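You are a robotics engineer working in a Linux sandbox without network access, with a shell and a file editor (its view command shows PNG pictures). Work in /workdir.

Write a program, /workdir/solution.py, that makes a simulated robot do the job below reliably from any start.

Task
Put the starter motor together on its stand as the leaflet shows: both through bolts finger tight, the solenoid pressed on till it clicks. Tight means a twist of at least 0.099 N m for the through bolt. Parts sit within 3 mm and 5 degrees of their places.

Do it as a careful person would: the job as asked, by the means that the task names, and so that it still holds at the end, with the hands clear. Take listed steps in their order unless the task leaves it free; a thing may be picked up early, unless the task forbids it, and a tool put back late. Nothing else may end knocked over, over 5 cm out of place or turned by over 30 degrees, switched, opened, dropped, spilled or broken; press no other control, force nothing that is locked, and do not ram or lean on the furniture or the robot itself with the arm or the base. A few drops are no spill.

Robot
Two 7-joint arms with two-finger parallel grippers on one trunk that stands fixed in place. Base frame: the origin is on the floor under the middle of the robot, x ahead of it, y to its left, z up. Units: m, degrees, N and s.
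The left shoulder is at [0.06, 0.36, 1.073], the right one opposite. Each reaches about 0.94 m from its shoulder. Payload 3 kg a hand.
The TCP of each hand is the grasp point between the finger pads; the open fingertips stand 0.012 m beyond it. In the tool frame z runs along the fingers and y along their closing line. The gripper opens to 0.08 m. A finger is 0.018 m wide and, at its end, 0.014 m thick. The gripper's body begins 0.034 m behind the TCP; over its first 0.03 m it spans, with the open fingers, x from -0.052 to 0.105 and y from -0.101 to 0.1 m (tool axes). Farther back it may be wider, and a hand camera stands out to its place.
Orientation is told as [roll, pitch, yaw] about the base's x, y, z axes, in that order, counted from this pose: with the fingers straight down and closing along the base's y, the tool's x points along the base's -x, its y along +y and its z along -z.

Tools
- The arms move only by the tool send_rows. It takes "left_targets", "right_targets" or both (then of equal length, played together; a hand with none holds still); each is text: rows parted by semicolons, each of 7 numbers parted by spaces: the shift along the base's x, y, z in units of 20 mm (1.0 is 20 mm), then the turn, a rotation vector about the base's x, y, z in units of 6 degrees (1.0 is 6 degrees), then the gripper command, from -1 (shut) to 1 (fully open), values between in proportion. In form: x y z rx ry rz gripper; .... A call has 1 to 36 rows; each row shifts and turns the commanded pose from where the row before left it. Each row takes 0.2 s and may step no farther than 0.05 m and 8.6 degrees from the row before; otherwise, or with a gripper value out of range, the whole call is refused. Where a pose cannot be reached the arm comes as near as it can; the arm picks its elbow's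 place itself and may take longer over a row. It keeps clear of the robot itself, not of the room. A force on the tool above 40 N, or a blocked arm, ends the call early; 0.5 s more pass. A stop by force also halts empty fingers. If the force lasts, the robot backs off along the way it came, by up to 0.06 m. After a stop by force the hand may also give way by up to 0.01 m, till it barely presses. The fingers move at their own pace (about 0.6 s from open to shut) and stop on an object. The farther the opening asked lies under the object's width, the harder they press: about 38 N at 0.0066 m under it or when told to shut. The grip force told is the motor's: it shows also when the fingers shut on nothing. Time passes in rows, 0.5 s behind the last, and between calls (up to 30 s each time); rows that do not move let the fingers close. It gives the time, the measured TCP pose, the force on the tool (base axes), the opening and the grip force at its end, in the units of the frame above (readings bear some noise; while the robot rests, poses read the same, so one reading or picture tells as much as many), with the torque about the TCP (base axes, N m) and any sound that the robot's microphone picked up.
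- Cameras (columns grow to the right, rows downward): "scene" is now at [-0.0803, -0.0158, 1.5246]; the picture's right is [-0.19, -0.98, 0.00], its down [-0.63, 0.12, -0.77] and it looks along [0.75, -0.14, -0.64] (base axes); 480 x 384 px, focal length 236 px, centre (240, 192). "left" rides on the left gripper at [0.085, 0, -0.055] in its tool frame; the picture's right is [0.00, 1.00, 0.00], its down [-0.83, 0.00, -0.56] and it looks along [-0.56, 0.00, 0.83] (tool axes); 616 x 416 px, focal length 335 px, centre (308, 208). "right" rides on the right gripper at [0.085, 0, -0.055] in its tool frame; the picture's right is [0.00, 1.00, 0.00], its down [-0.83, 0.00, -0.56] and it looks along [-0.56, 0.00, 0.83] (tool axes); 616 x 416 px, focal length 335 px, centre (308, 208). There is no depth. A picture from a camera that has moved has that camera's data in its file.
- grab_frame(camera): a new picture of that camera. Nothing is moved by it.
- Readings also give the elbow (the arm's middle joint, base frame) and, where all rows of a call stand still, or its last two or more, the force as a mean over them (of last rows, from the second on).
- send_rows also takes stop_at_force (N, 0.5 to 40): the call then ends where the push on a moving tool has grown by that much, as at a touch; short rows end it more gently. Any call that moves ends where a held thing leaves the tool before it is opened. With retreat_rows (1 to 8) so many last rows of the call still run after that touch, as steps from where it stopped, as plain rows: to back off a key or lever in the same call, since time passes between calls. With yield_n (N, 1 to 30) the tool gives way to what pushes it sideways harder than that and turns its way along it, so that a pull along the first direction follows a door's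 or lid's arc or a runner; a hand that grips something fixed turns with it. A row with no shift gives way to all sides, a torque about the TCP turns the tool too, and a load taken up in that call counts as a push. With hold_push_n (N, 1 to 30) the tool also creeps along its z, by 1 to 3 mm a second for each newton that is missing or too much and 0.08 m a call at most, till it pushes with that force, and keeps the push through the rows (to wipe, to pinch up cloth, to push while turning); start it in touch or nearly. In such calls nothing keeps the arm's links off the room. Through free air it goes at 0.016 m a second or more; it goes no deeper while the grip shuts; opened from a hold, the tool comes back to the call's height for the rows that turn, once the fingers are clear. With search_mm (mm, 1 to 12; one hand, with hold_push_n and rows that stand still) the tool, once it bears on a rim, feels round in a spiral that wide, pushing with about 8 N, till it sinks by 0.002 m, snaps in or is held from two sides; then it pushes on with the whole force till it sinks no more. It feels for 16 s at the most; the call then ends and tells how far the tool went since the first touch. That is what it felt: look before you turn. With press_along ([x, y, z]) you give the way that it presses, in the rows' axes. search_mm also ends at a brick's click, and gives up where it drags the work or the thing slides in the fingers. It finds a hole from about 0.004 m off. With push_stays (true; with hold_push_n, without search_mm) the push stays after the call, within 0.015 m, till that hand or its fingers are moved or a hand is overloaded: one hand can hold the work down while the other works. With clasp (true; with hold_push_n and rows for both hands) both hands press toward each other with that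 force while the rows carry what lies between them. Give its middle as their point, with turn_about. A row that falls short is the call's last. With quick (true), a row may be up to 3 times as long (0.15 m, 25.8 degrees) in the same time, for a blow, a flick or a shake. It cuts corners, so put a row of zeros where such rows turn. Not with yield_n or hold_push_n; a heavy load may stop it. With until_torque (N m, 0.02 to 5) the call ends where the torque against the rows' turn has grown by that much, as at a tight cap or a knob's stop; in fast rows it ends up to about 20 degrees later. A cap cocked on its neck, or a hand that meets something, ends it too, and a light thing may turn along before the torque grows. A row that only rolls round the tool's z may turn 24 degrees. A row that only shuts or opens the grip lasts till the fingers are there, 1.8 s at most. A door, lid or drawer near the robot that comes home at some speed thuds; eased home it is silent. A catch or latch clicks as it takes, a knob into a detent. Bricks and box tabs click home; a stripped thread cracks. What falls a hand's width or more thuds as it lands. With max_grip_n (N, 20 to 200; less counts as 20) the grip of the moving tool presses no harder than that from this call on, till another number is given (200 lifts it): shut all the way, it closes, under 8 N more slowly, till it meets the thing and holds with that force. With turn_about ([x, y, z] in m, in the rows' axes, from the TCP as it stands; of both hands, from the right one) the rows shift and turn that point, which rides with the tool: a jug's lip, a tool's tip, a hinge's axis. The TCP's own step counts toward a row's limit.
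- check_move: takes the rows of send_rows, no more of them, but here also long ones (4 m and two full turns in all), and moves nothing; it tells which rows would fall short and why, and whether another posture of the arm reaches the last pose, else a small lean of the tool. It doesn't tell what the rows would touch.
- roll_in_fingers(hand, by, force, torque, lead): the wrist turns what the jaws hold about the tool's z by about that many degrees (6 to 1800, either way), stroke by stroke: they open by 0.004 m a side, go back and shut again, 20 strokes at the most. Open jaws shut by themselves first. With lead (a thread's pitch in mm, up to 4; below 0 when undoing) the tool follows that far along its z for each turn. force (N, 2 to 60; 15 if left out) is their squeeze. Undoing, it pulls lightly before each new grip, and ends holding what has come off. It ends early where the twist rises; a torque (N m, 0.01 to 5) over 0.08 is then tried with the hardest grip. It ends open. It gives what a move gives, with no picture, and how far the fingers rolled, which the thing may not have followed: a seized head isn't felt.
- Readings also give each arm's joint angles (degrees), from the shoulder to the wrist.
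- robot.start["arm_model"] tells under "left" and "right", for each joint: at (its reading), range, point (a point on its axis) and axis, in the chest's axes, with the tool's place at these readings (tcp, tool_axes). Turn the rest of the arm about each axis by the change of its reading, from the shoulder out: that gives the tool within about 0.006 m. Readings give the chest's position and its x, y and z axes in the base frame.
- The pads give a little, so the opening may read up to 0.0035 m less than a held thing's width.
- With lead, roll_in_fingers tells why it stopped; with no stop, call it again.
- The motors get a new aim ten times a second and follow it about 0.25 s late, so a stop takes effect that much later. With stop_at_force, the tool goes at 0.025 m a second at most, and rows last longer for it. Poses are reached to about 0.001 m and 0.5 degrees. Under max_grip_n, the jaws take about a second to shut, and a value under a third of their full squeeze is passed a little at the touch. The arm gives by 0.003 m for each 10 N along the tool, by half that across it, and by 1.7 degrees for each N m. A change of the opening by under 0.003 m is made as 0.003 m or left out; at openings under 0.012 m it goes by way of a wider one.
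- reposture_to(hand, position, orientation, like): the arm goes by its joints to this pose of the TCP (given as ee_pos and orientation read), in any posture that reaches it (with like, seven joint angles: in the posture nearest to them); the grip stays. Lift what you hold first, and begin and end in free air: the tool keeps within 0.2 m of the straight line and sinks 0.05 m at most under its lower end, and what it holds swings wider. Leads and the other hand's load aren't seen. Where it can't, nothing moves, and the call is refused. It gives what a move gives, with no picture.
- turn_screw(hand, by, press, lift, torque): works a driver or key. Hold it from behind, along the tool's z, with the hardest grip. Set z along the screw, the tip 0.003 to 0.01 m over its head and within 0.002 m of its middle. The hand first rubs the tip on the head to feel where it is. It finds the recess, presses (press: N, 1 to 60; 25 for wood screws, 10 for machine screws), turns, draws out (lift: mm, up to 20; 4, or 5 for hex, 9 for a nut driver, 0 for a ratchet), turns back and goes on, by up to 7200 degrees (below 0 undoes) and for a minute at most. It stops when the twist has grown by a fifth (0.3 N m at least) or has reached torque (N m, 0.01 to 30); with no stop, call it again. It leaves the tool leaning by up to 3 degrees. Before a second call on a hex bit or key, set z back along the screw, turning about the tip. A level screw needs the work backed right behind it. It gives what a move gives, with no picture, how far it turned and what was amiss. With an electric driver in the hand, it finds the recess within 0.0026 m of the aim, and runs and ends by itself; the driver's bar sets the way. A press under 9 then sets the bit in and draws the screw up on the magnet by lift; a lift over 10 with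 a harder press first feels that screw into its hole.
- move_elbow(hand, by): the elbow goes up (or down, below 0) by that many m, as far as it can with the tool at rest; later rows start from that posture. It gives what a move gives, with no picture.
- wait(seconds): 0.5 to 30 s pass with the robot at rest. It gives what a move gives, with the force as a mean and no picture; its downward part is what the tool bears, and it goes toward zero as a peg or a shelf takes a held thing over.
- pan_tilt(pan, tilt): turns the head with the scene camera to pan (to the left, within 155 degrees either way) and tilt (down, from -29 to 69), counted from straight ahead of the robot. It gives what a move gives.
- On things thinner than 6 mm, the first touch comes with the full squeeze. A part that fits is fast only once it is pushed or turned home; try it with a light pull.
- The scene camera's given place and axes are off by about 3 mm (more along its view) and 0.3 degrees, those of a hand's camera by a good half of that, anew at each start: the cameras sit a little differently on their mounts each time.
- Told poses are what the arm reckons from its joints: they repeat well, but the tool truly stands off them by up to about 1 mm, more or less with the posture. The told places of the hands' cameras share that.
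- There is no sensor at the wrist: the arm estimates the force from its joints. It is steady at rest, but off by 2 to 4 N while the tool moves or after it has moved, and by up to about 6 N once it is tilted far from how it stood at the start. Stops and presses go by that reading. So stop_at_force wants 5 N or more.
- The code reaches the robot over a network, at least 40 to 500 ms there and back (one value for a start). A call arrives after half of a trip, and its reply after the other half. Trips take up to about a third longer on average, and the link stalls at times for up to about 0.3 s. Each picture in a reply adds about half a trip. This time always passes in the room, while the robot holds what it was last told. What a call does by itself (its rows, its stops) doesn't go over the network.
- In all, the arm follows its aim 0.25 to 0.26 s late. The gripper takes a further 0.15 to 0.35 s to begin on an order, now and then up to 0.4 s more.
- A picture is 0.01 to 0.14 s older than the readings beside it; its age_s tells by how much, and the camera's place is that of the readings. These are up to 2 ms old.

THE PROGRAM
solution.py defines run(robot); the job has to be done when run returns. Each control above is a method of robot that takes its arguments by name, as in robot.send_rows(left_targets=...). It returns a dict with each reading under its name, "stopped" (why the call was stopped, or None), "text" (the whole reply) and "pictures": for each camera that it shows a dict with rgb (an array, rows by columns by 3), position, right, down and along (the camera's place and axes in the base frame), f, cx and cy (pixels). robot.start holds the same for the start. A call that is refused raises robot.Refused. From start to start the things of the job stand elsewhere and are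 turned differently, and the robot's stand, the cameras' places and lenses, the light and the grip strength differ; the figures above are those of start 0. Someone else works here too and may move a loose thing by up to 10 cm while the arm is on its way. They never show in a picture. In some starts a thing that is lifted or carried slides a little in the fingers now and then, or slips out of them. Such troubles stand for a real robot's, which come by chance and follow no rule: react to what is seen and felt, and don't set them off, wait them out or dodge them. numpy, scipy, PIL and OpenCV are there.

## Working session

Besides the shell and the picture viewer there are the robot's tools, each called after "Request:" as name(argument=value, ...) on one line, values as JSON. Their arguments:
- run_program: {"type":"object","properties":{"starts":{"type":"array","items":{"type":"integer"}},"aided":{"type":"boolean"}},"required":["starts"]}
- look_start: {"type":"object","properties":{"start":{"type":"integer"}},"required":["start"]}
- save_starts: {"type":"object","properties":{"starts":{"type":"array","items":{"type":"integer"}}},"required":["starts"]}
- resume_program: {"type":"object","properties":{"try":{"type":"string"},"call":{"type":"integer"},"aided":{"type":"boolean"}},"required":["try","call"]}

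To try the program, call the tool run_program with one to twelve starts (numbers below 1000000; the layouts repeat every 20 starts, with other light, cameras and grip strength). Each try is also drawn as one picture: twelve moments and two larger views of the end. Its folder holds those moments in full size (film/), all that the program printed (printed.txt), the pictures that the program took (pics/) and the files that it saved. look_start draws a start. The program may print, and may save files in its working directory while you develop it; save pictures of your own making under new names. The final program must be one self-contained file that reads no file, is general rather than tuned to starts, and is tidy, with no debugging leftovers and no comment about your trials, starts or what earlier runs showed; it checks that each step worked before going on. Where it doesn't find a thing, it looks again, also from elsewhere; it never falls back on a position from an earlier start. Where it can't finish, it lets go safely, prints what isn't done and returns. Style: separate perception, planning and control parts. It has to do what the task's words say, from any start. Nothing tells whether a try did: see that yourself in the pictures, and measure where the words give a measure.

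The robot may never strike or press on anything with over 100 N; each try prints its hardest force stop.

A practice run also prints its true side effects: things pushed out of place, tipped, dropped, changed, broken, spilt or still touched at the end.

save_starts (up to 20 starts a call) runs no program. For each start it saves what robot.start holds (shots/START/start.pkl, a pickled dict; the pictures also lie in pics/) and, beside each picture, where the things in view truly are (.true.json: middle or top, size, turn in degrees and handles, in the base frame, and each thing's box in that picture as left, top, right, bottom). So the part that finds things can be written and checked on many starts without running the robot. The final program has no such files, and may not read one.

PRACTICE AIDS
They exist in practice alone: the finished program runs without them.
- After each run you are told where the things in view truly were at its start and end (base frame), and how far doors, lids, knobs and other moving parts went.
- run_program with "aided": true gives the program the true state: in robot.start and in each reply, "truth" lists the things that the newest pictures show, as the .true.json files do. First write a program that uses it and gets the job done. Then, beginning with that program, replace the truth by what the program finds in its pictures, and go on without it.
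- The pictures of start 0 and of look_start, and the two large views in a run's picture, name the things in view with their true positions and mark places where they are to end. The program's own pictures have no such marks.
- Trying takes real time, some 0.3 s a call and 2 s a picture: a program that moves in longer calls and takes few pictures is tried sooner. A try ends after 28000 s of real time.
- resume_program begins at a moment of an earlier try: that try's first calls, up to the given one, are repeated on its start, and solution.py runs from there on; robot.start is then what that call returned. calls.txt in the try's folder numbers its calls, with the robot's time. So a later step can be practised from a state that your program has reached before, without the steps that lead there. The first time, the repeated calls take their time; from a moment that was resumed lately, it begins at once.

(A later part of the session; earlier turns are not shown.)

```bash
cd /workdir; cat src/f_job.py
```

```text
# =============================================================================
# The job
# =============================================================================

TOUCH = 8.0
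PRESS = 30.0
BOLT_TORQUE = 0.15
IDLE_TURNING = 3400.0
YAW_TOLERANCE = 3.0
FEELING_RADIUS = 1.0 * MM
TWIST_LIMIT = 50.0


class Unfinished(Exception):
    """The job cannot be taken any further."""


@dataclass
class Load:
    """A part in a hand: the transfer that it is on, its pose in the tool frame, and where it rested before."""
    plan: Transfer
    held: Pose
    origin: Pose = None

    def tool_for(self, pose):
        return pose @ self.held.inverse()


class Job:
    def __init__(self, robot):
        self.link = Link(robot)
        self.hands = [Hand(self.link, side) for side in ("left", "right")]
        self.bench = Bench()
        self.load = None
        self.unfound = set()
        self.failed_grips = []
        self.straightened = []
        self.bolts_tight = False

    # ---- Moving about -------------------------------------------------------

    def travel(self, hand, goal):
        """Takes a hand, with what it carries, to the goal clear of everything known."""
        points = hand_points(max(hand.opening, hand.jaws))
        part = self.load.plan.part if self.load and self.load.plan.hand is hand else None
        if part:
            points = np.concatenate([points, self.load.held.apply(part.shape.skin)])
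        route = plan_route(hand.aim, goal, hand.shoulder, points, Obstacles(self.bench, part), bool(part))
        route = dev_drop(self, hand, part, route)  #DEV
        if hand.glide(*route, step=0.025 if part else 0.04):
            raise Setback("the hand was stopped on its way")

    def reach(self, hand, goal):
        """Travels to a goal that has to be met."""
        for _ in range(2):
            self.travel(hand, goal)
            if hand.stands_at(goal, 4 * MM):
                return
        raise Setback("the arm does not reach")

    def lift_clear(self, hand, height):
        """Takes an empty hand straight up toward a height and opens it on its next move."""
        if hand.aim.p[2] < height - 0.03:
            hand.glide(hand.aim.raised(min(height - hand.aim.p[2], 0.12)), settle=0)
        hand.jaws = FULL_OPENING

    def park(self, hand):
        rest = Pose([0.5, 0.45 * np.sign(hand.shoulder[1]), 1.05], TOOL_DOWN)
        if np.linalg.norm(hand.aim.p - rest.p) > 0.02:
            self.lift_clear(hand, rest.p[2])
            self.travel(hand, rest)
        if hand.twist > TWIST_LIMIT / 2:
            hand.untwist()

    def make_room(self, hand):
        self.park(self.hands[hand is self.hands[0]])

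    def nearest_hand(self, place):
        return min(self.hands, key=lambda hand: flat_distance(hand.shoulder, place))

    # ---- Looking ------------------------------------------------------------

    def look_from(self, tool, hand=None):
        hand = hand or min(self.hands, key=lambda option: stretch(option.shoulder, tool))
        self.make_room(hand)
        if hand.twist > TWIST_LIMIT:
            self.park(hand)
        self.lift_clear(hand, tool.p[2])
        self.travel(hand, tool)
        return hand.look()

    def close_views(self, place, distance, turns, hand=None):
        hand, obstacles = hand or self.nearest_hand(place), Obstacles(self.bench)
        return [self.look_from(close_lookout(place, distance, hand, turn, obstacles), hand) for turn in turns]

    def find_stand(self):
        space = grid(([1, 0, 0], 0.22, 0.012), ([0, 1, 0], 0.45, 0.012), (UP, 0.1, 0.02)) + [0.7, -0.1, 0.82]
        views = []
        for wide in (False, True):
            views += [self.look_from(tool) for tool in stand_lookouts(wide)]
            fit = find_housing(space, views)
            dev_found(self.bench.housing, fit)  #DEV
            if fit:
                self.bench.housing.pose = fit.pose
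                fit = measure_housing(fit.pose, self.close_views(fit.pose.p, 0.14, (-40, 40)))
                dev_found(self.bench.housing, fit)  #DEV
                self.bench.housing.pose = fit.pose if fit.support > GOOD_FIT else None
            if self.bench.housing.pose:
                return
        raise Unfinished("the nose housing was not found")

    def inspect(self, part, place):
        """Looks closely at a place from three sides; returns whether the part lies there."""
        return self.bench.identify(part, place, self.close_views(place, 0.13, (-60, 0, 60)))

    def confirm(self, part):
        """Makes sure from close by that a part is where a look from afar has put it."""
        if not part.astray and not part.installed:
            place = part.middle
            views = self.close_views(place, 0.13, (-60, 0, 60))
            part.lose()
            self.bench.identify(part, place, views)
            raise Setback("it is hard to get at and has been looked at again")

    def inspect_seat(self, part):
        """Looks closely at a part's seat, for a bolt past both sides of the motor; returns whether the part is there."""
        seat = self.bench.seat(part)
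        ahead = seat.yaw - bearing(seat.p - self.nearest_hand(seat.p).shoulder)
        turns = (ahead - 65, ahead + 65) if part.shape is BOLT else (-50, 0, 50)
        views = self.close_views(seat.p + UP * part.shape.height, 0.09, turns)
        part.lose()
        return self.bench.search_seat(part, views)

    def survey(self, wanted):
        """Looks over the bench for the wanted parts, if they are missing, and for any that have newly gone."""
        bench = self.bench
        for part in wanted:
            if not part.pose and part.astray and flat_distance(part.last_place, bench.seat(part).p) < 0.03:
                self.inspect_seat(part)
        if not set(bench.missing()) - (self.unfound - set(wanted)):
            return
        for wide in (False, True):
            if bench.missing():
                views = [self.look_from(tool) for tool in bench_lookouts(bench, wide)]
                bench.audit(views)
                bench.search(views)
            for part in bench.missing():
                if part.astray or wide:
                    any(self.inspect(part, place) for place in bench.likely_places(part, views))
        for part in wanted:
            if part.astray and not part.pose:
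                self.inspect_seat(part)
        hopeless, self.unfound = self.unfound & set(wanted), set(bench.missing())
        if hopeless & self.unfound:
            raise Unfinished(f"a {wanted[0].name} is nowhere to be found")

    def measure_yaw(self, part, hand):
        """Measures from above how a standing part is turned; returns whether it was seen."""
        views = self.close_views(part.pose.apply(UP * part.shape.height), 0.06, (-40, 40), hand)
        return self.bench.remeasure(part, views, 5 * MM, (3.0, 3.0, 0.5, 0.0, 0.0, 5.0), any_yaw=True)

    # ---- Taking and putting -------------------------------------------------

    def choose(self, parts):
        """The most promising transfer that the arms can follow and whose grip has not failed before."""
        for plan in plan_steps(parts, self.bench, self.hands):
            if any(plan.grips_like(failed) for failed in self.failed_grips):
                continue
            if plan.part not in parts:
                self.confirm(parts[0])
            self.make_room(plan.hand)
            if plan.onward:
                self.park(plan.hand)
            if all(leg.hand.can_follow(*leg.outline()) for leg in (plan, plan.onward) if leg):
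                dev_plan(plan)  #DEV
                return plan
        self.confirm(parts[0])
        raise Unfinished(f"no hand can get at the {parts[0].name}")

    def approach(self, plan):
        """Brings the hand over the part and makes sure that nothing there has been moved; gives the plan fitted to it."""
        part, hand, bench, before = plan.part, plan.hand, self.bench, plan.part.pose
        overview = lookout(bench, 0.63, (part.middle[1] + bench.housing.pose.p[1]) / 2)
        if bench.audit([self.look_from(overview, hand if stretch(hand.shoulder, overview) < ARM_REACH else None)]):
            raise Setback("something has been moved")
        standing = part.pose.tilt < STANDING_TILT
        if part.keyed and standing and not part.installed:
            self.measure_yaw(part, hand)
        hover = plan.pick.shifted(plan.back * HOVER)
        self.make_room(hand)
        self.lift_clear(hand, hover.p[2])
        self.reach(hand, hover)
        views = [hand.look()]
        tilt = 1.0 if part.rack and standing else 0.0
        if not bench.remeasure(part, views, 8 * MM, (3.0, 3.0, 0.4, tilt, tilt, 0.0 if standing else 3.0)):
            part.lose()
        if bench.audit(views) or not part.pose:
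            raise Setback("something has been moved")
        return plan.following(before, part.pose)

    def close_on(self, plan):
        """Brings the open fingers round the part and closes them; gives the part's pose in the tool frame."""
        part, hand, start = plan.part, plan.hand, plan.hand.aim
        hand.set_jaws(plan.width + JAW_MARGIN)
        if not hand.feel(plan.pick.shifted(plan.back * 0.03), TOUCH):
            hand.feel(plan.pick, TOUCH)
        arrived = hand.stands_at(plan.pick, 2.5 * MM)
        if arrived:
            hand.set_jaws(0.0)
        dev_note("grip", dev_mm(hand.pose.p - plan.pick.p), dev_mm(plan.width), hand.opening, hand.reading("gripper_force"), hand.force)  #DEV
        if not arrived or abs(hand.opening - plan.width) > 3.5 * MM:
            self.failed_grips.append(plan)
            hand.set_jaws(max(plan.width, hand.opening * arrived) + JAW_MARGIN)
            hand.feel(start, 2 * TOUCH)
            raise Setback("the jaws did not close on it" if arrived else "the fingers met something on their way in")
        held = hand.pose.inverse() @ part.pose
        if part.shape is BOLT:
            held = held @ upright((0, 0, 0), wrap(bearing(held.R[1]) - 90.0, BOLT.period))
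        return held

    def pick(self, plan):
        part, hand = plan.part, plan.hand
        try:
            self.load = Load(plan, self.close_on(plan), part.pose)
        except Setback:
            part.lose()
            raise
        if hand.feel(hand.aim.shifted(plan.back * (part.rack + 0.006)), 2 * TOUCH):
            self.failed_grips.append(plan)
            self.let_go(plan.back)
            # A bolt in its seat that withstands a pull has taken its thread.
            part.installed = part.shape is BOLT and np.linalg.norm(part.pose.p - self.bench.seat(part).p) < 7 * MM
            raise Setback("it does not come free")

    def check_load(self):
        if self.load.plan.hand.opening < self.load.plan.width / 2:
            raise Dropped("the fingers are empty")

    def hand_over(self, plan):
        """Passes the held part to the other hand; gives that hand's transfer."""
        part, giver, taker = plan.part, plan.hand, plan.onward.hand
        self.reach(giver, plan.place)
        part.pose = expected = plan.place @ self.load.held
        self.reach(taker, plan.onward.pick.shifted(plan.onward.back * STANDOFF))
        self.check_load()
        views = [giver.look(), taker.look()]
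        fit = measure_loose(part.shape, expected, views)
        dev_fit("meeting", part, fit, views[0], expected); dev_fit("meeting", part, fit, views[1], expected)  #DEV
        if fit.support < POOR_FIT:
            raise Setback("it sits askew in the fingers")
        part.pose, self.load.held = fit.pose, giver.pose.inverse() @ fit.pose
        onward = plan.onward.following(expected, part.pose)
        self.load = Load(onward, self.close_on(onward))
        giver.set_jaws(giver.opening + RELEASE_MARGIN)
        giver.feel(giver.aim.advanced(-STANDOFF), 2 * TOUCH)
        self.park(giver)
        return onward

    def let_go(self, back):
        """Opens the fingers and draws the hand back in the direction given."""
        hand, self.load = self.load.plan.hand, None
        hand.set_jaws(hand.opening + RELEASE_MARGIN)
        hand.glide(hand.aim.shifted(back * HOVER), step=0.02)

    def put_down(self, tool, back=UP):
        """Lowers the held part till it rests, at about this tool pose."""
        part, hand, held = self.load.plan.part, self.load.plan.hand, self.load.held
        self.reach(hand, tool.shifted(back * (part.rack + 0.015)))
        self.check_load()
        hand.feel(tool.shifted(back * -0.008), TOUCH)
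        dev_note("put down", dev_mm(hand.pose.p - tool.p), hand.force)  #DEV
        part.pose = hand.pose @ held
        part.lose()
        self.let_go(-hand.aim.R[:, 2])

    def put_back(self):
        """Returns the held part to where it was taken from, or lays it on the table if it came from the other hand."""
        load, bench = self.load, self.bench
        part, hand = load.plan.part, load.plan.hand
        self.make_room(hand)
        if load.origin:
            self.put_down(load.tool_for(load.origin), load.plan.back)
            return
        part.pose, obstacles = hand.pose @ load.held, Obstacles(bench, part)
        spots = free_spots(part, bench, obstacles, hand.pose.p, bench.housing.pose.p)
        for plan in plan_set_downs([replace(load.plan, pick=hand.pose)], spots, obstacles, 90.0 * bool(part.rack), 90.0):
            self.put_down(plan.place)

    def recover(self, setback):
        """Gets both hands empty and free after a setback."""
        if self.load and not isinstance(setback, Dropped):
            with suppress(Setback):
                self.put_back()
        if self.load:
            part, hand = self.load.plan.part, self.load.plan.hand
            with suppress(Setback):
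                self.check_load()
                hand.feel(hand.aim.raised(self.bench.table - hand.aim.p[2]), TOUCH)
            part.pose = hand.pose @ self.load.held
            part.lose()
            self.let_go(UP)

    # ---- Seating ------------------------------------------------------------

    def sight_load(self):
        """Measures how the part sits in the fingers; returns the view."""
        load, part = self.load, self.load.plan.part
        self.check_load()
        view = load.plan.hand.look()
        fit = measure_held(part, load.held, view)
        dev_fit("held", part, fit, view, view.tool @ load.held)  #DEV
        if fit.support < POOR_FIT:
            raise Setback("it sits askew in the fingers")
        part.pose, load.held = fit.pose, view.tool.inverse() @ fit.pose
        return view

    def aim_at_seat(self, plan):
        """The pose in which the held part is to end, from the part and its base as they are seen now."""
        part, bench = plan.part, self.bench
        bench.remeasure(part.base, [self.sight_load()], 4 * MM, (2.0, 2.0, 0.7, 0.2, 0.2, 1.0))
        seat = bench.seat(part)
        seat = upright(seat.p, part.pose.yaw + (wrap(seat.yaw - part.pose.yaw, part.shape.period) if part.keyed else 0.0))
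        tool = self.load.tool_for(seat.raised(part.short))
        if Obstacles(bench, part).clearances(tool.apply(hand_points(part.width))).min() < -1.5 * MM:
            raise Setback("it has slid too far in the fingers")
        return seat

    def feel_in(self, goal):
        """Lowers the held part to this tool pose, trying a little to each side if it is held up; returns whether it got there."""
        hand, part = self.load.plan.hand, self.load.plan.part
        for offset in (0 * UP, *circle(FEELING_RADIUS, 0.0, 4)):
            if offset.any():
                hand.move(Pose([*(goal.p + offset)[:2], hand.pose.p[2] + 3 * MM], goal.R), step=0.004)
            touched = hand.feel(goal.shifted(offset).raised(0.0 if part.short else -0.006), TOUCH)
            dev_note("down", touched, dev_mm(hand.pose.p - goal.p), hand.force, hand.opening)  #DEV
            dev_truth(self, part)  #DEV
            if hand.pose.p[2] - goal.p[2] < 2 * MM:
                return hand.pose.p[2] - goal.p[2] > -2 * MM and (touched or bool(part.short))
            hand.look()  #DEV
        return False

    def lower(self, plan):
        """Brings the held part down to where it is let go; returns the pose of its seat."""
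        load, hand, part = self.load, plan.hand, plan.part
        self.reach(hand, plan.place.raised(rise_over_seat(part)))
        for _ in range(3):
            seat = self.aim_at_seat(plan)
            mouth = Pose(part.base.pose.apply(part.seat), seat.R).raised(part.entry + 0.004)
            for _ in range(3):
                hand.glide(load.tool_for(mouth), step=0.015)
                self.sight_load()
                if np.linalg.norm(part.pose.p - mouth.p) < 0.8 * MM:
                    break
            goal = load.tool_for(seat.raised(part.short))
            if self.feel_in(goal):
                return seat
            hand.feel(goal.raised(rise_over_seat(part)), 2 * TOUCH)
        raise Setback("it does not go into its seat")

    def check_installed(self, part, seat, hand):
        """Makes sure that a part that has been let go lies in its seat and is turned as in the leaflet."""
        part.pose = seat
        if part.shape is BOLT or not self.bench.check_seat(part, seat, [hand.look()]):
            self.inspect_seat(part)
        dev_truth(self, part)  #DEV
        if not part.installed:
            raise Setback("it is not in its seat")
        can_be_turned = part.keyed and not part.short and not self.link.heard("snap") and self.straightened.count(part) < 2
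        if can_be_turned and self.measure_yaw(part, hand):
            if abs(wrap(part.pose.yaw - self.bench.housing.pose.yaw, part.shape.period)) > YAW_TOLERANCE:
                self.straightened.append(part)
                part.installed = False
                raise Setback("it is not turned as in the leaflet")

    def carry_out(self, plan):
        plan = self.approach(plan)
        self.pick(plan)
        if plan.onward:
            plan = self.hand_over(plan)
        if plan.aside:
            self.put_down(plan.place)
            self.inspect(plan.part, plan.part.last_place)
        else:
            seat = plan.part.pose = self.lower(plan)
            self.let_go(UP)
            self.check_installed(plan.part, seat, plan.hand)

    @contextmanager
    def attempt(self, part):
        """Work on a part that may fail and be taken up again."""
        dev_note("=====", part.name, self.link.readings["time_s"])  #DEV
        try:
            yield
        except Setback as setback:
            print(f"{part.name}: {setback}; trying again.")
            dev_setback(self, part)  #DEV
            self.recover(setback)

    def install(self, parts):
        """Puts in parts of one kind, in any order."""
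        for _ in range(10 + 3 * len(parts)):
            with self.attempt(parts[0]):
                self.survey(parts)
                at_hand = [part for part in parts if part.pose and not part.installed]
                if at_hand:
                    self.carry_out(self.choose(at_hand))
            if all(part.installed for part in parts):
                return
        raise Unfinished(f"the {parts[0].name} could not be put in")

    def press_on(self, part):
        """Presses a part that sits on its seat down till it clicks."""
        for _ in range(4):
            if not part.installed:
                self.install([part])
            if self.link.heard("snap"):
                return
            with self.attempt(part):
                plan = self.approach(self.choose([part]))
                self.close_on(plan)
                for _ in range(2):
                    if not self.link.heard("snap"):
                        plan.hand.press_down(PRESS)
                plan.hand.set_jaws(plan.width + RELEASE_MARGIN)
                plan.hand.glide(plan.hand.aim.raised(HOVER), step=0.02)
                dev_truth(self, part)  #DEV
        if not self.link.heard("snap"):
            raise Unfinished(f"the {part.name} does not click")

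    # ---- The through bolts --------------------------------------------------

    def turn_bolt(self, bolt):
        """Turns a bolt some way in, a little only once its head nears the ear; gives (stood tight, angle turned)."""
        hand, bench = self.nearest_hand(bolt.pose.p), self.bench
        heading = bearing(bolt.pose.p - hand.shoulder)
        self.make_room(hand)
        hand.jaws = 0.05
        self.reach(hand, top_grip(bolt, bolt.pose, heading, 0.0).raised(0.04))
        views = [hand.look()]
        bench.remeasure(bolt.base, views, 4 * MM, (2.0, 2.0, 0.7, 0.2, 0.2, 2.0))
        height = bench.find_head(bolt, views)
        if height is None:
            raise Setback("its head is not seen")
        grip = top_grip(bolt, bolt.pose, heading, 0.0)
        hand.set_jaws(bolt.width + JAW_MARGIN)
        hand.feel(grip, TOUCH)
        result = False, 0.0
        if hand.stands_at(grip, 2.5 * MM):
            result = hand.roll(np.clip((height + THREAD_TRAVEL - 0.6 * MM) / THREAD_PITCH * 360, 180, 900), BOLT_TORQUE)
        hand.glide(hand.aim.raised(0.04))
        dev_truth(self, bolt, bolt.base)  #DEV
        return result

    def tighten(self, bolts):
        """Screws the bolts down by turns, so that the end cover stays level, till both stand tight."""
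        tight_in_a_row, turned = 0, dict.fromkeys(bolts, 0.0)
        for bolt in bolts * 24:
            tight, angle = False, 0.0
            if turned[bolt] > IDLE_TURNING:
                print(f"{bolt.name}: its thread has not caught; putting it in again.")
                bolt.installed, turned[bolt] = False, 0.0
                self.install([bolt])
            with self.attempt(bolt):
                tight, angle = self.turn_bolt(bolt)
            turned[bolt] = 0.0 if tight else turned[bolt] + abs(angle)
            tight_in_a_row = 0 if not tight else tight_in_a_row + 1 if abs(angle) < 45 else 1
            if tight_in_a_row == len(bolts):
                self.bolts_tight = True
                return
        raise Unfinished("the through bolts do not get tight")

    # ---- The whole job ------------------------------------------------------

    def assemble(self):
        if not DEV_RESUME: self.find_stand()  #DEV
        #FINAL self.find_stand()
        for shape, parts in groupby(self.bench.parts, key=lambda part: part.shape):
            parts = list(parts)
            if all(part.installed for part in parts) and shape not in (BOLT, SOLENOID): continue  #DEV
            dev_snap(self)  #DEV
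            self.install(parts)
            if shape is BOLT:
                dev_snap(self)  #DEV
                if DEV_SKIP: self.bolts_tight = True; continue  #DEV
                self.tighten(parts)
            if shape is SOLENOID:
                self.press_on(parts[0])

    def left_undone(self):
        undone = [f"{part.name} not in place" for part in self.bench.parts if not part.installed]
        undone += ["through bolts not tight"] * (not self.bolts_tight)
        return undone + ["solenoid not clicked home"] * (not self.link.heard("snap"))

    def clear_hands(self):
        with suppress(Setback):
            self.recover(None)
        for hand in self.hands:
            with suppress(Setback):
                self.park(hand)


def run(robot):
    job = Job(robot)
    try:
        job.assemble()
    except (Unfinished, Setback, robot.Refused) as trouble:
        print(f"Stopped: {trouble}.")
    job.clear_hands()
    undone = job.left_undone()
    print(f"Not done: {', '.join(undone)}." if undone else "The starter motor is assembled.")
```

```bash
cd /workdir; cat src/a_geometry.py src/b_shapes.py src/b_tparts.py
```

```text
"""Assembles the starter motor on its stand, in the order of the leaflet.

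The file has five parts: geometry, part models, perception, planning and
control, followed by the job that ties them together. Lengths are in metres
and angles in degrees, except that the part drawings are in millimetres.
"""
from contextlib import contextmanager, suppress
from dataclasses import dataclass, replace
from functools import cached_property
from itertools import groupby, product

import cv2
import numpy as np
from scipy.spatial.transform import Rotation

# =============================================================================
# Geometry
# =============================================================================

MM = 0.001
UP = np.array([0.0, 0.0, 1.0])
TOOL_DOWN = np.diag([-1.0, 1.0, -1.0])


def rotation(vector):
    """Rotation matrix of a rotation vector given in degrees."""
    return Rotation.from_rotvec(np.asarray(vector, float), degrees=True).as_matrix()


def rotation_vector(matrix):
    return Rotation.from_matrix(matrix).as_rotvec(degrees=True)


def about_z(angle):
    return rotation(UP * angle)


def unit(vector):
    return vector / np.maximum(np.linalg.norm(vector, axis=-1, keepdims=True), 1e-12)


def wrap(angle, period=360.0):
    return (angle + period / 2) % period - period / 2


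def bearing(vector):
    return float(np.degrees(np.arctan2(vector[1], vector[0])))


def flat_distance(a, b):
    return float(np.hypot(a[0] - b[0], a[1] - b[1]))


def circle(radius, height, count):
    angles = 2 * np.pi * np.arange(count) / count
    return np.stack([radius * np.cos(angles), radius * np.sin(angles), np.full(count, height)], -1)


def aligning(a, b):
    """The smallest rotation that takes one unit vector to another."""
    return rotation(unit(np.cross(a, b)) * np.degrees(np.arccos(np.clip(np.dot(a, b), -1.0, 1.0))))


def tool_attitude(heading, lean):
    """Tool axes with the camera looking toward `heading` and the fingers leaning that way."""
    return about_z(heading) @ rotation([0.0, -lean, 0.0]) @ TOOL_DOWN


class Pose:
    """A rigid placement: origin `p` and axes `R`."""

    def __init__(self, p=(0.0, 0.0, 0.0), R=None):
        self.p = np.array(p, float)
        self.R = np.eye(3) if R is None else np.array(R, float)

    def __matmul__(self, other):
        return Pose(self.apply(other.p), self.R @ other.R)

    def inverse(self):
        return Pose(-self.p @ self.R, self.R.T)

    def apply(self, points):
        return np.asarray(points) @ self.R.T + self.p

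    def local(self, points):
        return (np.asarray(points) - self.p) @ self.R

    def shifted(self, offset):
        return Pose(self.p + offset, self.R)

    def raised(self, height):
        return self.shifted(UP * height)

    def advanced(self, distance):
        return self.shifted(self.R[:, 2] * distance)

    def turned(self, turn, pivot):
        """The pose after a rotation about a point; both are given in the base frame."""
        return Pose(pivot + turn @ (self.p - pivot), turn @ self.R)

    @property
    def yaw(self):
        return bearing([self.R[0, 0] + self.R[1, 1], self.R[1, 0] - self.R[0, 1]])

    @property
    def tilt(self):
        return float(np.degrees(np.arccos(np.clip(self.R[2, 2], -1.0, 1.0))))


def upright(p, yaw=0.0):
    return Pose(p, about_z(yaw))


# =============================================================================
# Part models
# =============================================================================

class Shape:
    """A solid made of turned bodies with parallel axes.

    Each body is (x, y, profile) in mm. A profile lists (radius, height) from
    the bottom, up the outside and down the bore; a corner with a third entry
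    is one that does not show as a clean edge. `lines` are further straight
    edges, each given by its two ends. `period` is the turn after which the
    solid looks the same; 0 for a round one.
    """

    def __init__(self, *bodies, lines=(), period=0.0):
        faces, rims = [], []
        for x, y, profile in bodies:
            for a, b in zip(profile, profile[1:] + profile[:1]):
                if a[0] > 0 or b[0] > 0:
                    faces.append((x, y, a[0], a[1], b[0], b[1] + (0.02 if a[1] == b[1] else 0.0)))
                if a[0] > 0 and len(a) == 2:
                    rims.append((x, y, a[0], a[1]))
        self.bodies, self.lines, self.period = bodies, MM * np.reshape(lines, (-1, 2, 3)), period
        self.faces, self.rims = MM * np.array(faces), MM * np.array(rims)
        self.height = float(self.faces[:, 3].max())
        self.radius = float((np.hypot(self.faces[:, 0], self.faces[:, 1]) + self.faces[:, 2]).max())
        self.middle = UP * (self.height + self.faces[:, 3].min()) / 2

    def edges(self, eye, spacing):
        """Points and tangents along all rims and along the outlines seen from `eye`."""
        points, tangents = [], []
        for x, y, radius, z in self.rims:
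            angles = np.linspace(0, 2 * np.pi, max(6, int(2 * np.pi * radius / spacing)), endpoint=False)
            cos, sin, zero = np.cos(angles), np.sin(angles), 0 * angles
            points.append(np.stack([x + radius * cos, y + radius * sin, z + zero], -1))
            tangents.append(np.stack([-sin, cos, zero], -1))
        for start, end in self.lines:
            count = max(2, int(np.linalg.norm(end - start) / spacing))
            points.append(start + (np.arange(count)[:, None] + 0.5) / count * (end - start))
            tangents.append(np.tile(unit(end - start), (count, 1)))
        for x, y, r0, z0, r1, z1 in self.faces[self.faces[:, 5] - self.faces[:, 3] > 2.9 * MM]:
            ratio = (r0 + (r1 - r0) * (eye[2] - z0) / (z1 - z0)) / max(np.hypot(eye[0] - x, eye[1] - y), MM)
            if abs(ratio) < 1:
                foreshortening = np.linalg.norm(unit(eye - [x, y, z0])[:2])
                count = max(1, int((z1 - z0) * foreshortening / spacing))
                share = (np.arange(count)[:, None] + 0.5) / count
                for side in (-1, 1):
                    angle = np.arctan2(eye[1] - y, eye[0] - x) + side * np.arccos(ratio)
                    outward = np.array([np.cos(angle), np.sin(angle), 0.0])
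                    low, high = [x, y, z0] + r0 * outward, [x, y, z1] + r1 * outward
                    points.append(low + share * (high - low))
                    tangents.append(np.tile(unit(high - low), (count, 1)))
        return np.concatenate(points), np.concatenate(tangents)

    @cached_property
    def outlines(self):
        """Points just inside and just outside the main body's outline, counted from its middle.

        They are seen from the side of the x axis, at every fifth degree from the top down.
        """
        body, table = Shape(self.bodies[0]), []
        for angle in np.arange(0.0, 180.1, 5.0):
            eye = self.middle + rotation([0.0, angle, 0.0]) @ UP * 0.25
            points, tangents = body.edges(eye, self.radius / 20)
            across = 1.6 * MM * unit(np.cross(tangents, points - eye))
            first, second = (body.hides(2 * (points + side * across) - eye, eye) for side in (1, -1))
            inward = across * np.where(first, 1, -1)[:, None]
            pairs = np.stack([points + inward, points - inward])[:, first != second]
            table.append(pairs[:, np.linspace(0, pairs.shape[1] - 1, 40).astype(int)] - self.middle)
        return np.array(table)

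    @cached_property
    def girths(self):
        """Points along the axis, a millimetre apart, and the main body's width at each."""
        _, _, r0, z0, r1, z1 = Shape(self.bodies[0]).faces.T
        heights = np.arange(z0.min() + MM / 2, z1.max(), MM)[:, None]
        share = (heights - z0) / (z1 - z0)
        return UP * heights, 2 * np.where((share >= 0) & (share <= 1), r0 + share * (r1 - r0), 0.0).max(1)

    @cached_property
    def skin(self):
        """Points all over the surface but for the bores, under a centimetre apart."""
        rings = {(x, y, *ring) for x, y, r0, z0, r1, z1 in self.faces if z1 > z0
                 for ring in np.linspace([r0, z0], [r1, z1], 2 + int(np.hypot(r1 - r0, z1 - z0) / 0.008)).round(4).tolist()}
        return np.concatenate([circle(r, z, 4 + int(r / MM)) + [x, y, 0.0] for x, y, r, z in sorted(rings)])

    def spots(self, count):
        """Points spread evenly over the solid, a little under its skin."""
        x, y, r0, z0, r1, z1 = self.faces.T
        areas = np.cumsum((r0 + r1) * np.hypot(r1 - r0, z1 - z0))
        serial = np.arange(count) + 0.5
        face = np.searchsorted(areas, serial / count * areas[-1])
        share, angle = serial * 0.7549 % 1, serial * 2.39996
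        radius = np.maximum(r0[face] + share * (r1 - r0)[face] - 1.5 * MM, 0.0)
        points = np.stack([x[face] + radius * np.cos(angle), y[face] + radius * np.sin(angle),
                           z0[face] + share * (z1 - z0)[face]], -1)
        return self.middle + (points - self.middle) * [1.0, 1.0, 0.9]

    def circles(self, count=12):
        """For each face, points round its two ends."""
        angles = 2 * np.pi * np.arange(count) / count
        return np.array([[[x + r * np.cos(a), y + r * np.sin(a), z] for r, z in ((r0, z0), (r1, z1)) for a in angles]
                         for x, y, r0, z0, r1, z1 in self.faces])

    def hits(self, starts, directions):
        """Distance along each ray to each face; infinite where the ray misses it."""
        x, y, r0, z0, r1, z1 = self.faces.T
        slope = (r1 - r0) / (z1 - z0)
        px, py, pz = starts[:, :1] - x, starts[:, 1:2] - y, starts[:, 2:] - z0
        dx, dy, dz = directions[:, :1], directions[:, 1:2], directions[:, 2:]
        radius = r0 + slope * pz
        a = dx * dx + dy * dy - (slope * dz) ** 2
        b = px * dx + py * dy - radius * slope * dz
        square = b * b - a * (px * px + py * py - radius * radius)
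        root = np.sqrt(np.maximum(square, 0.0))
        nearest = np.full(square.shape, np.inf)
        for sign in (-1, 1):
            t = (sign * root - b) / np.where(np.abs(a) < 1e-12, 1e-12, a)
            share = (pz + t * dz) / (z1 - z0)
            valid = (square > 0) & (t > 0.5 * MM) & (share >= 0) & (share <= 1)
            nearest = np.where(valid, np.minimum(t, nearest), nearest)
        return nearest

    def hides(self, points, eye):
        """Which points the solid hides from `eye`."""
        return np.isfinite(self.hits(points, unit(eye - points))).any(-1)


SOFT = "no clean edge"
PIN_CIRCLE = 14.25
BOLT_CIRCLE = 41.0
SOLENOID_OFFSET = -58.0


def around(radius, count, profile):
    angles = 2 * np.pi * np.arange(count) / count
    return [(radius * np.cos(a), radius * np.sin(a), profile) for a in angles]


def repeated(count, *lines):
    return [np.array(line) @ about_z(360.0 * i / count) for i in range(count) for line in lines]


MAIN_BORE = (0, 0, [(34, -30, SOFT), (34, 4), (31.7, 4), (30.5, 2.5), (30.5, -0.9), (22.9, -0.9), (20.8, -2.9),
                    (20.8, -30, SOFT)])
HOUSING_BORE = Shape(MAIN_BORE)
HOUSING = Shape(
    MAIN_BORE,
    (0, SOLENOID_OFFSET, [(26, -34, SOFT), (26, 4), (23.7, 4), (22.5, 2.5), (22.5, -1), (6, -1), (4.5, -2.6),
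                          (4.5, -34, SOFT)]),
    *around(BOLT_CIRCLE, 2, [(8.5, -34, SOFT), (8.5, 4), (5.5, 4), (3.1, 1.8), (3.1, -34, SOFT)]), period=360)

LUGS = Shape(*[(x, y, [(0, -40), (13, -40), (13, -24), (0, -24)]) for x, y in ((47, 27), (-47, 27), (36, 18), (-36, 18))])

PINION = Shape((0, 0, [(12, 0, SOFT), (12, 14, SOFT), (18.3, 14), (19.8, 16), (19.8, 32.2), (18.3, 34), (13, 34),
                       (13, 46), (8.7, 46), (6.4, 44), (6.4, 0)]))

RING = Shape((0, 0, [(30, 1), (30, 24.5), (22, 24.5, SOFT), (22, 4.8, SOFT), (8.2, 4.8), (6.5, 3.4), (6.5, 0)]))

CARRIER = Shape((0, 0, [(0, 0), (6, 0, SOFT), (6, 73, SOFT), (20.75, 73), (20.75, 77), (0, 77)]),
                *around(PIN_CIRCLE, 3, [(0, 77), (2.75, 77), (2.75, 88, SOFT), (1.3, 91), (0, 91)]), period=120)

PLANET = Shape((0, 0, [(8.8, 0), (8.8, 13), (3.05, 13), (3.05, 0, SOFT)]))

GEAR_COVER = Shape((0, 0, [(33.5, 0), (33.5, 10.3), (31.7, 10.3), (30.5, 8.6), (30.5, 6.5), (11, 6.5), (11, 18.5),
                           (8, 18.5), (6.3, 16.6), (6.3, 0, SOFT)]))

ARMATURE = Shape((0, 0, [(0, 0), (5.5, 0, SOFT), (5.5, 28, SOFT), (17, 28, SOFT), (21, 36, SOFT), (22.9, 38), (22.9, 70),
                         (21, 70, SOFT), (16, 77.5, SOFT), (12.7, 77.5), (12.7, 94), (4.5, 94), (4.5, 103.2),
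                         (2.9, 105.5), (0, 105.5)]))

YOKE = Shape((0, 0, [(30, 1.6), (30, 67.6), (26.8, 68.2), (26.8, 0, SOFT)]))

BRUSH_HOLDER = Shape((0, 0, [(23.5, 0), (23.5, 4, SOFT), (30, 4), (30, 7), (23, 7), (23, 16), (13.5, 16),
                             (13.5, 0, SOFT)]),
                     lines=repeated(4, [(14.5, 5, 16.3), (22, 5, 16.3)], [(14.5, -5, 16.3), (22, -5, 16.3)]), period=90)

END_COVER = Shape((0, 0, [(26.4, 0), (30, 0), (30, 20), (11, 20), (11, 28.7), (9, 30.5), (0, 30.5), (0, 15), (24.5, 15, SOFT),
                          (24.5, 2)]),
                  *around(BOLT_CIRCLE, 2, [(8.5, 7), (8.5, 23), (4.9, 23), (3.3, 21.3), (3.3, 7, SOFT)]), period=180)

HEAD_PROFILE = [(7.85, 124.1), (7.85, 125.8), *[(6.4, z, SOFT) for z in (125.8, 128, 130.5, 133, 135)], (0, 135)]
HEXAGON = repeated(6, [(-3.75, 6.5, 135), (3.75, 6.5, 135)], [(7.5, 0, 127), (7.5, 0, 134)])
BOLT = Shape((0, 0, [(0, 0), (1.5, 0, SOFT), (2.5, 1.2), (2.5, 18), (2.5, 124.1, SOFT), *HEAD_PROFILE]),
             lines=HEXAGON, period=60)
BOLT_HEAD_ONLY = Shape((0, 0, [(0, 124.1), *HEAD_PROFILE]), lines=HEXAGON, period=60)
BOLT_END_ONLY = Shape((0, 0, [(0, 5), (2.5, 5, SOFT), (2.5, 18), (2.5, 45, SOFT), (0, 45)]))
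BOLT_HEAD, BOLT_THREAD = 130 * MM, 18 * MM
THREAD_PITCH, THREAD_TRAVEL = 1.0 * MM, 5.1 * MM

PLUNGER = Shape((0, 0, [(0, 0), (3.5, 0, SOFT), (3.5, 15, SOFT), (10, 15), (10, 47.5), (8, 49.7), (0, 49.7)]))

SOLENOID = Shape((0, 0, [(12.3, 0), (21.8, 1.5), (21.8, 49), (20.9, 49, SOFT), (20.9, 59.4), (18, 63), (0, 63), (0, 36),
                         (10.5, 36, SOFT), (10.5, 2, SOFT)]),
                 *around(11, 2, [(0, 63), (5.6, 63, SOFT), (5.6, 66), (3.7, 66, SOFT), (3.7, 74.4), (0, 74.4)]), period=180)

REVERSIBLE = (PLANET, YOKE)

# Colours as (warmth, hue, brightness) against the table's blue, with their tolerances.
TABLE_BLUE = ((0.0, 0.0, 0.0), (0.14, 0.08, 0.8))
STAND_RED = ((1.4, 0.36, -0.8), (0.45, 0.14, 0.9))
BRASS = ((1.2, -0.2, -0.5), (0.42, 0.11, 0.9))
BROWN = ((1.15, 0.02, -0.5), (0.35, 0.09, 0.8))
COPPER = ((1.45, 0.12, -0.8), (0.5, 0.12, 0.8))
CREAM = ((0.56, -0.05, 0.45), (0.2, 0.06, 0.45))
ALUMINIUM = ((0.46, 0.01, 0.1), (0.18, 0.06, 0.55))
BLACK = ((0.42, 0.03, -1.2), (0.32, 0.09, 0.6))
OLIVE = ((0.65, -0.1, -0.5), (0.28, 0.08, 0.5))

COLOURS = {HOUSING: [ALUMINIUM], PINION: [BLACK, ALUMINIUM], RING: [CREAM], CARRIER: [BLACK, ALUMINIUM],
           PLANET: [BRASS], GEAR_COVER: [BRASS], ARMATURE: [BLACK, COPPER, ALUMINIUM], YOKE: [BLACK],
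           BRUSH_HOLDER: [BROWN, BRASS], END_COVER: [ALUMINIUM], BOLT: [BRASS, OLIVE], PLUNGER: [ALUMINIUM],
           SOLENOID: [BLACK, OLIVE, BRASS, COPPER]}


# The stand's two plates and the housing's lugs in the housing's frame: middle, half sizes and top.
STAND_PLATES = MM * np.array([[0, 0, 69, 96, -76], [0, -16, 57, 80, -40], [0, 27, 60, 11, -28]])
TABLE_UNDER_HOUSING = 87 * MM
RACK_FLOOR = 5 * MM
STANDING_TILT = 10.0


def rack_shape(depth):
    """The piece of wooden rack round a part that stands so deep in it."""
    return Shape((0, 0, [(0, -RACK_FLOOR / MM), (30, -RACK_FLOOR / MM), (30, depth / MM), (0, depth / MM)]))


@dataclass(eq=False)
class Part:
    """One piece of the motor: how it is gripped, where it belongs and where it is.

    `width` is what the jaws close on and `tips` the height on the part of the
    fingers' lowest point. `seat` is the place of its foot in the frame of its
    `base`, and `entry` the height over that place at which it first meets
    anything. A part that the fingers cannot follow into its bore is let go
    `short` of its seat. A `keyed` part has to be turned as in the leaflet. A
    part that cannot stand on its own is kept so deep in a `rack`. A part that has
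    left its `last_place` unseen is astray and may lie any way up.
    """
    name: str
    shape: Shape
    width: float = 0.0
    tips: float = 0.0
    base: "Part" = None
    seat: tuple = (0.0, 0.0, 0.0)
    entry: float = 0.0
    short: float = 0.0
    keyed: bool = False
    rack: float = 0.0
    pose: Pose = None
    installed: bool = False
    last_place: np.ndarray = None

    @property
    def astray(self):
        return self.last_place is not None

    @property
    def middle(self):
        return self.pose.apply(self.shape.middle)

    def lose(self):
        self.last_place = self.middle if self.pose else self.last_place
        self.pose, self.installed = None, False


def leaflet():
    """The housing and the parts that go on it, in the leaflet's order."""
    def part(name, shape, base, width, tips, seat, entry, short=0.0, rack=0.0, keyed=False):
        return Part(name, shape, MM * width, MM * tips, base, MM * np.array(seat, float), MM * entry, MM * short,
                    keyed, MM * rack)

    housing = Part("nose housing", HOUSING, installed=True)
    pinion = part("pinion drive", PINION, housing, 26, 39.5, (0, 0, -48), 52, short=14)
    ring = part("ring gear", RING, housing, 60, 11, (0, 0, -1), 5)
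    carrier = part("planet carrier", CARRIER, ring, 41.5, 71.5, (0, 0, -68.2), 93, short=22.5, rack=30, keyed=True)
    # A planet is aimed a little inside its pin: the pin's point guides it, whereas the ring's rim would stop it.
    planets = [part("planet gear", PLANET, carrier, 17, 8, (x, y, 77), 16, short=9) for x, y, _ in around(PIN_CIRCLE - 0.6, 3, ())]
    gear_cover = part("gear cover", GEAR_COVER, ring, 22, 11.3, (0, 0, 21), 5)
    armature = part("armature", ARMATURE, gear_cover, 25.4, 79.5, (0, 0, -9.7), 29, rack=30)
    yoke = part("field yoke", YOKE, gear_cover, 60, 54, (0, 0, 5.3), 90)
    brushes = part("brush holder", BRUSH_HOLDER, yoke, 46, 8.5, (0, 0, 64.4), 26, keyed=True)
    end_cover = part("end cover", END_COVER, brushes, 22, 21.5, (0, 0, 7), 18, keyed=True)
    bolts = [part("through bolt", BOLT, end_cover, 13, 127, (x, 0, -96), 121.5, short=0.4, rack=15) for x in (BOLT_CIRCLE, -BOLT_CIRCLE)]
    plunger = part("solenoid plunger", PLUNGER, housing, 20, 32, (0, SOLENOID_OFFSET, -17), 22, rack=15)
    solenoid = part("solenoid", SOLENOID, housing, 42, 42, (0, SOLENOID_OFFSET, -1), 37, keyed=True)
    return housing, [pinion, ring, carrier, *planets, gear_cover, armature, yoke, brushes, end_cover, *bolts,
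                     plunger, solenoid]
```

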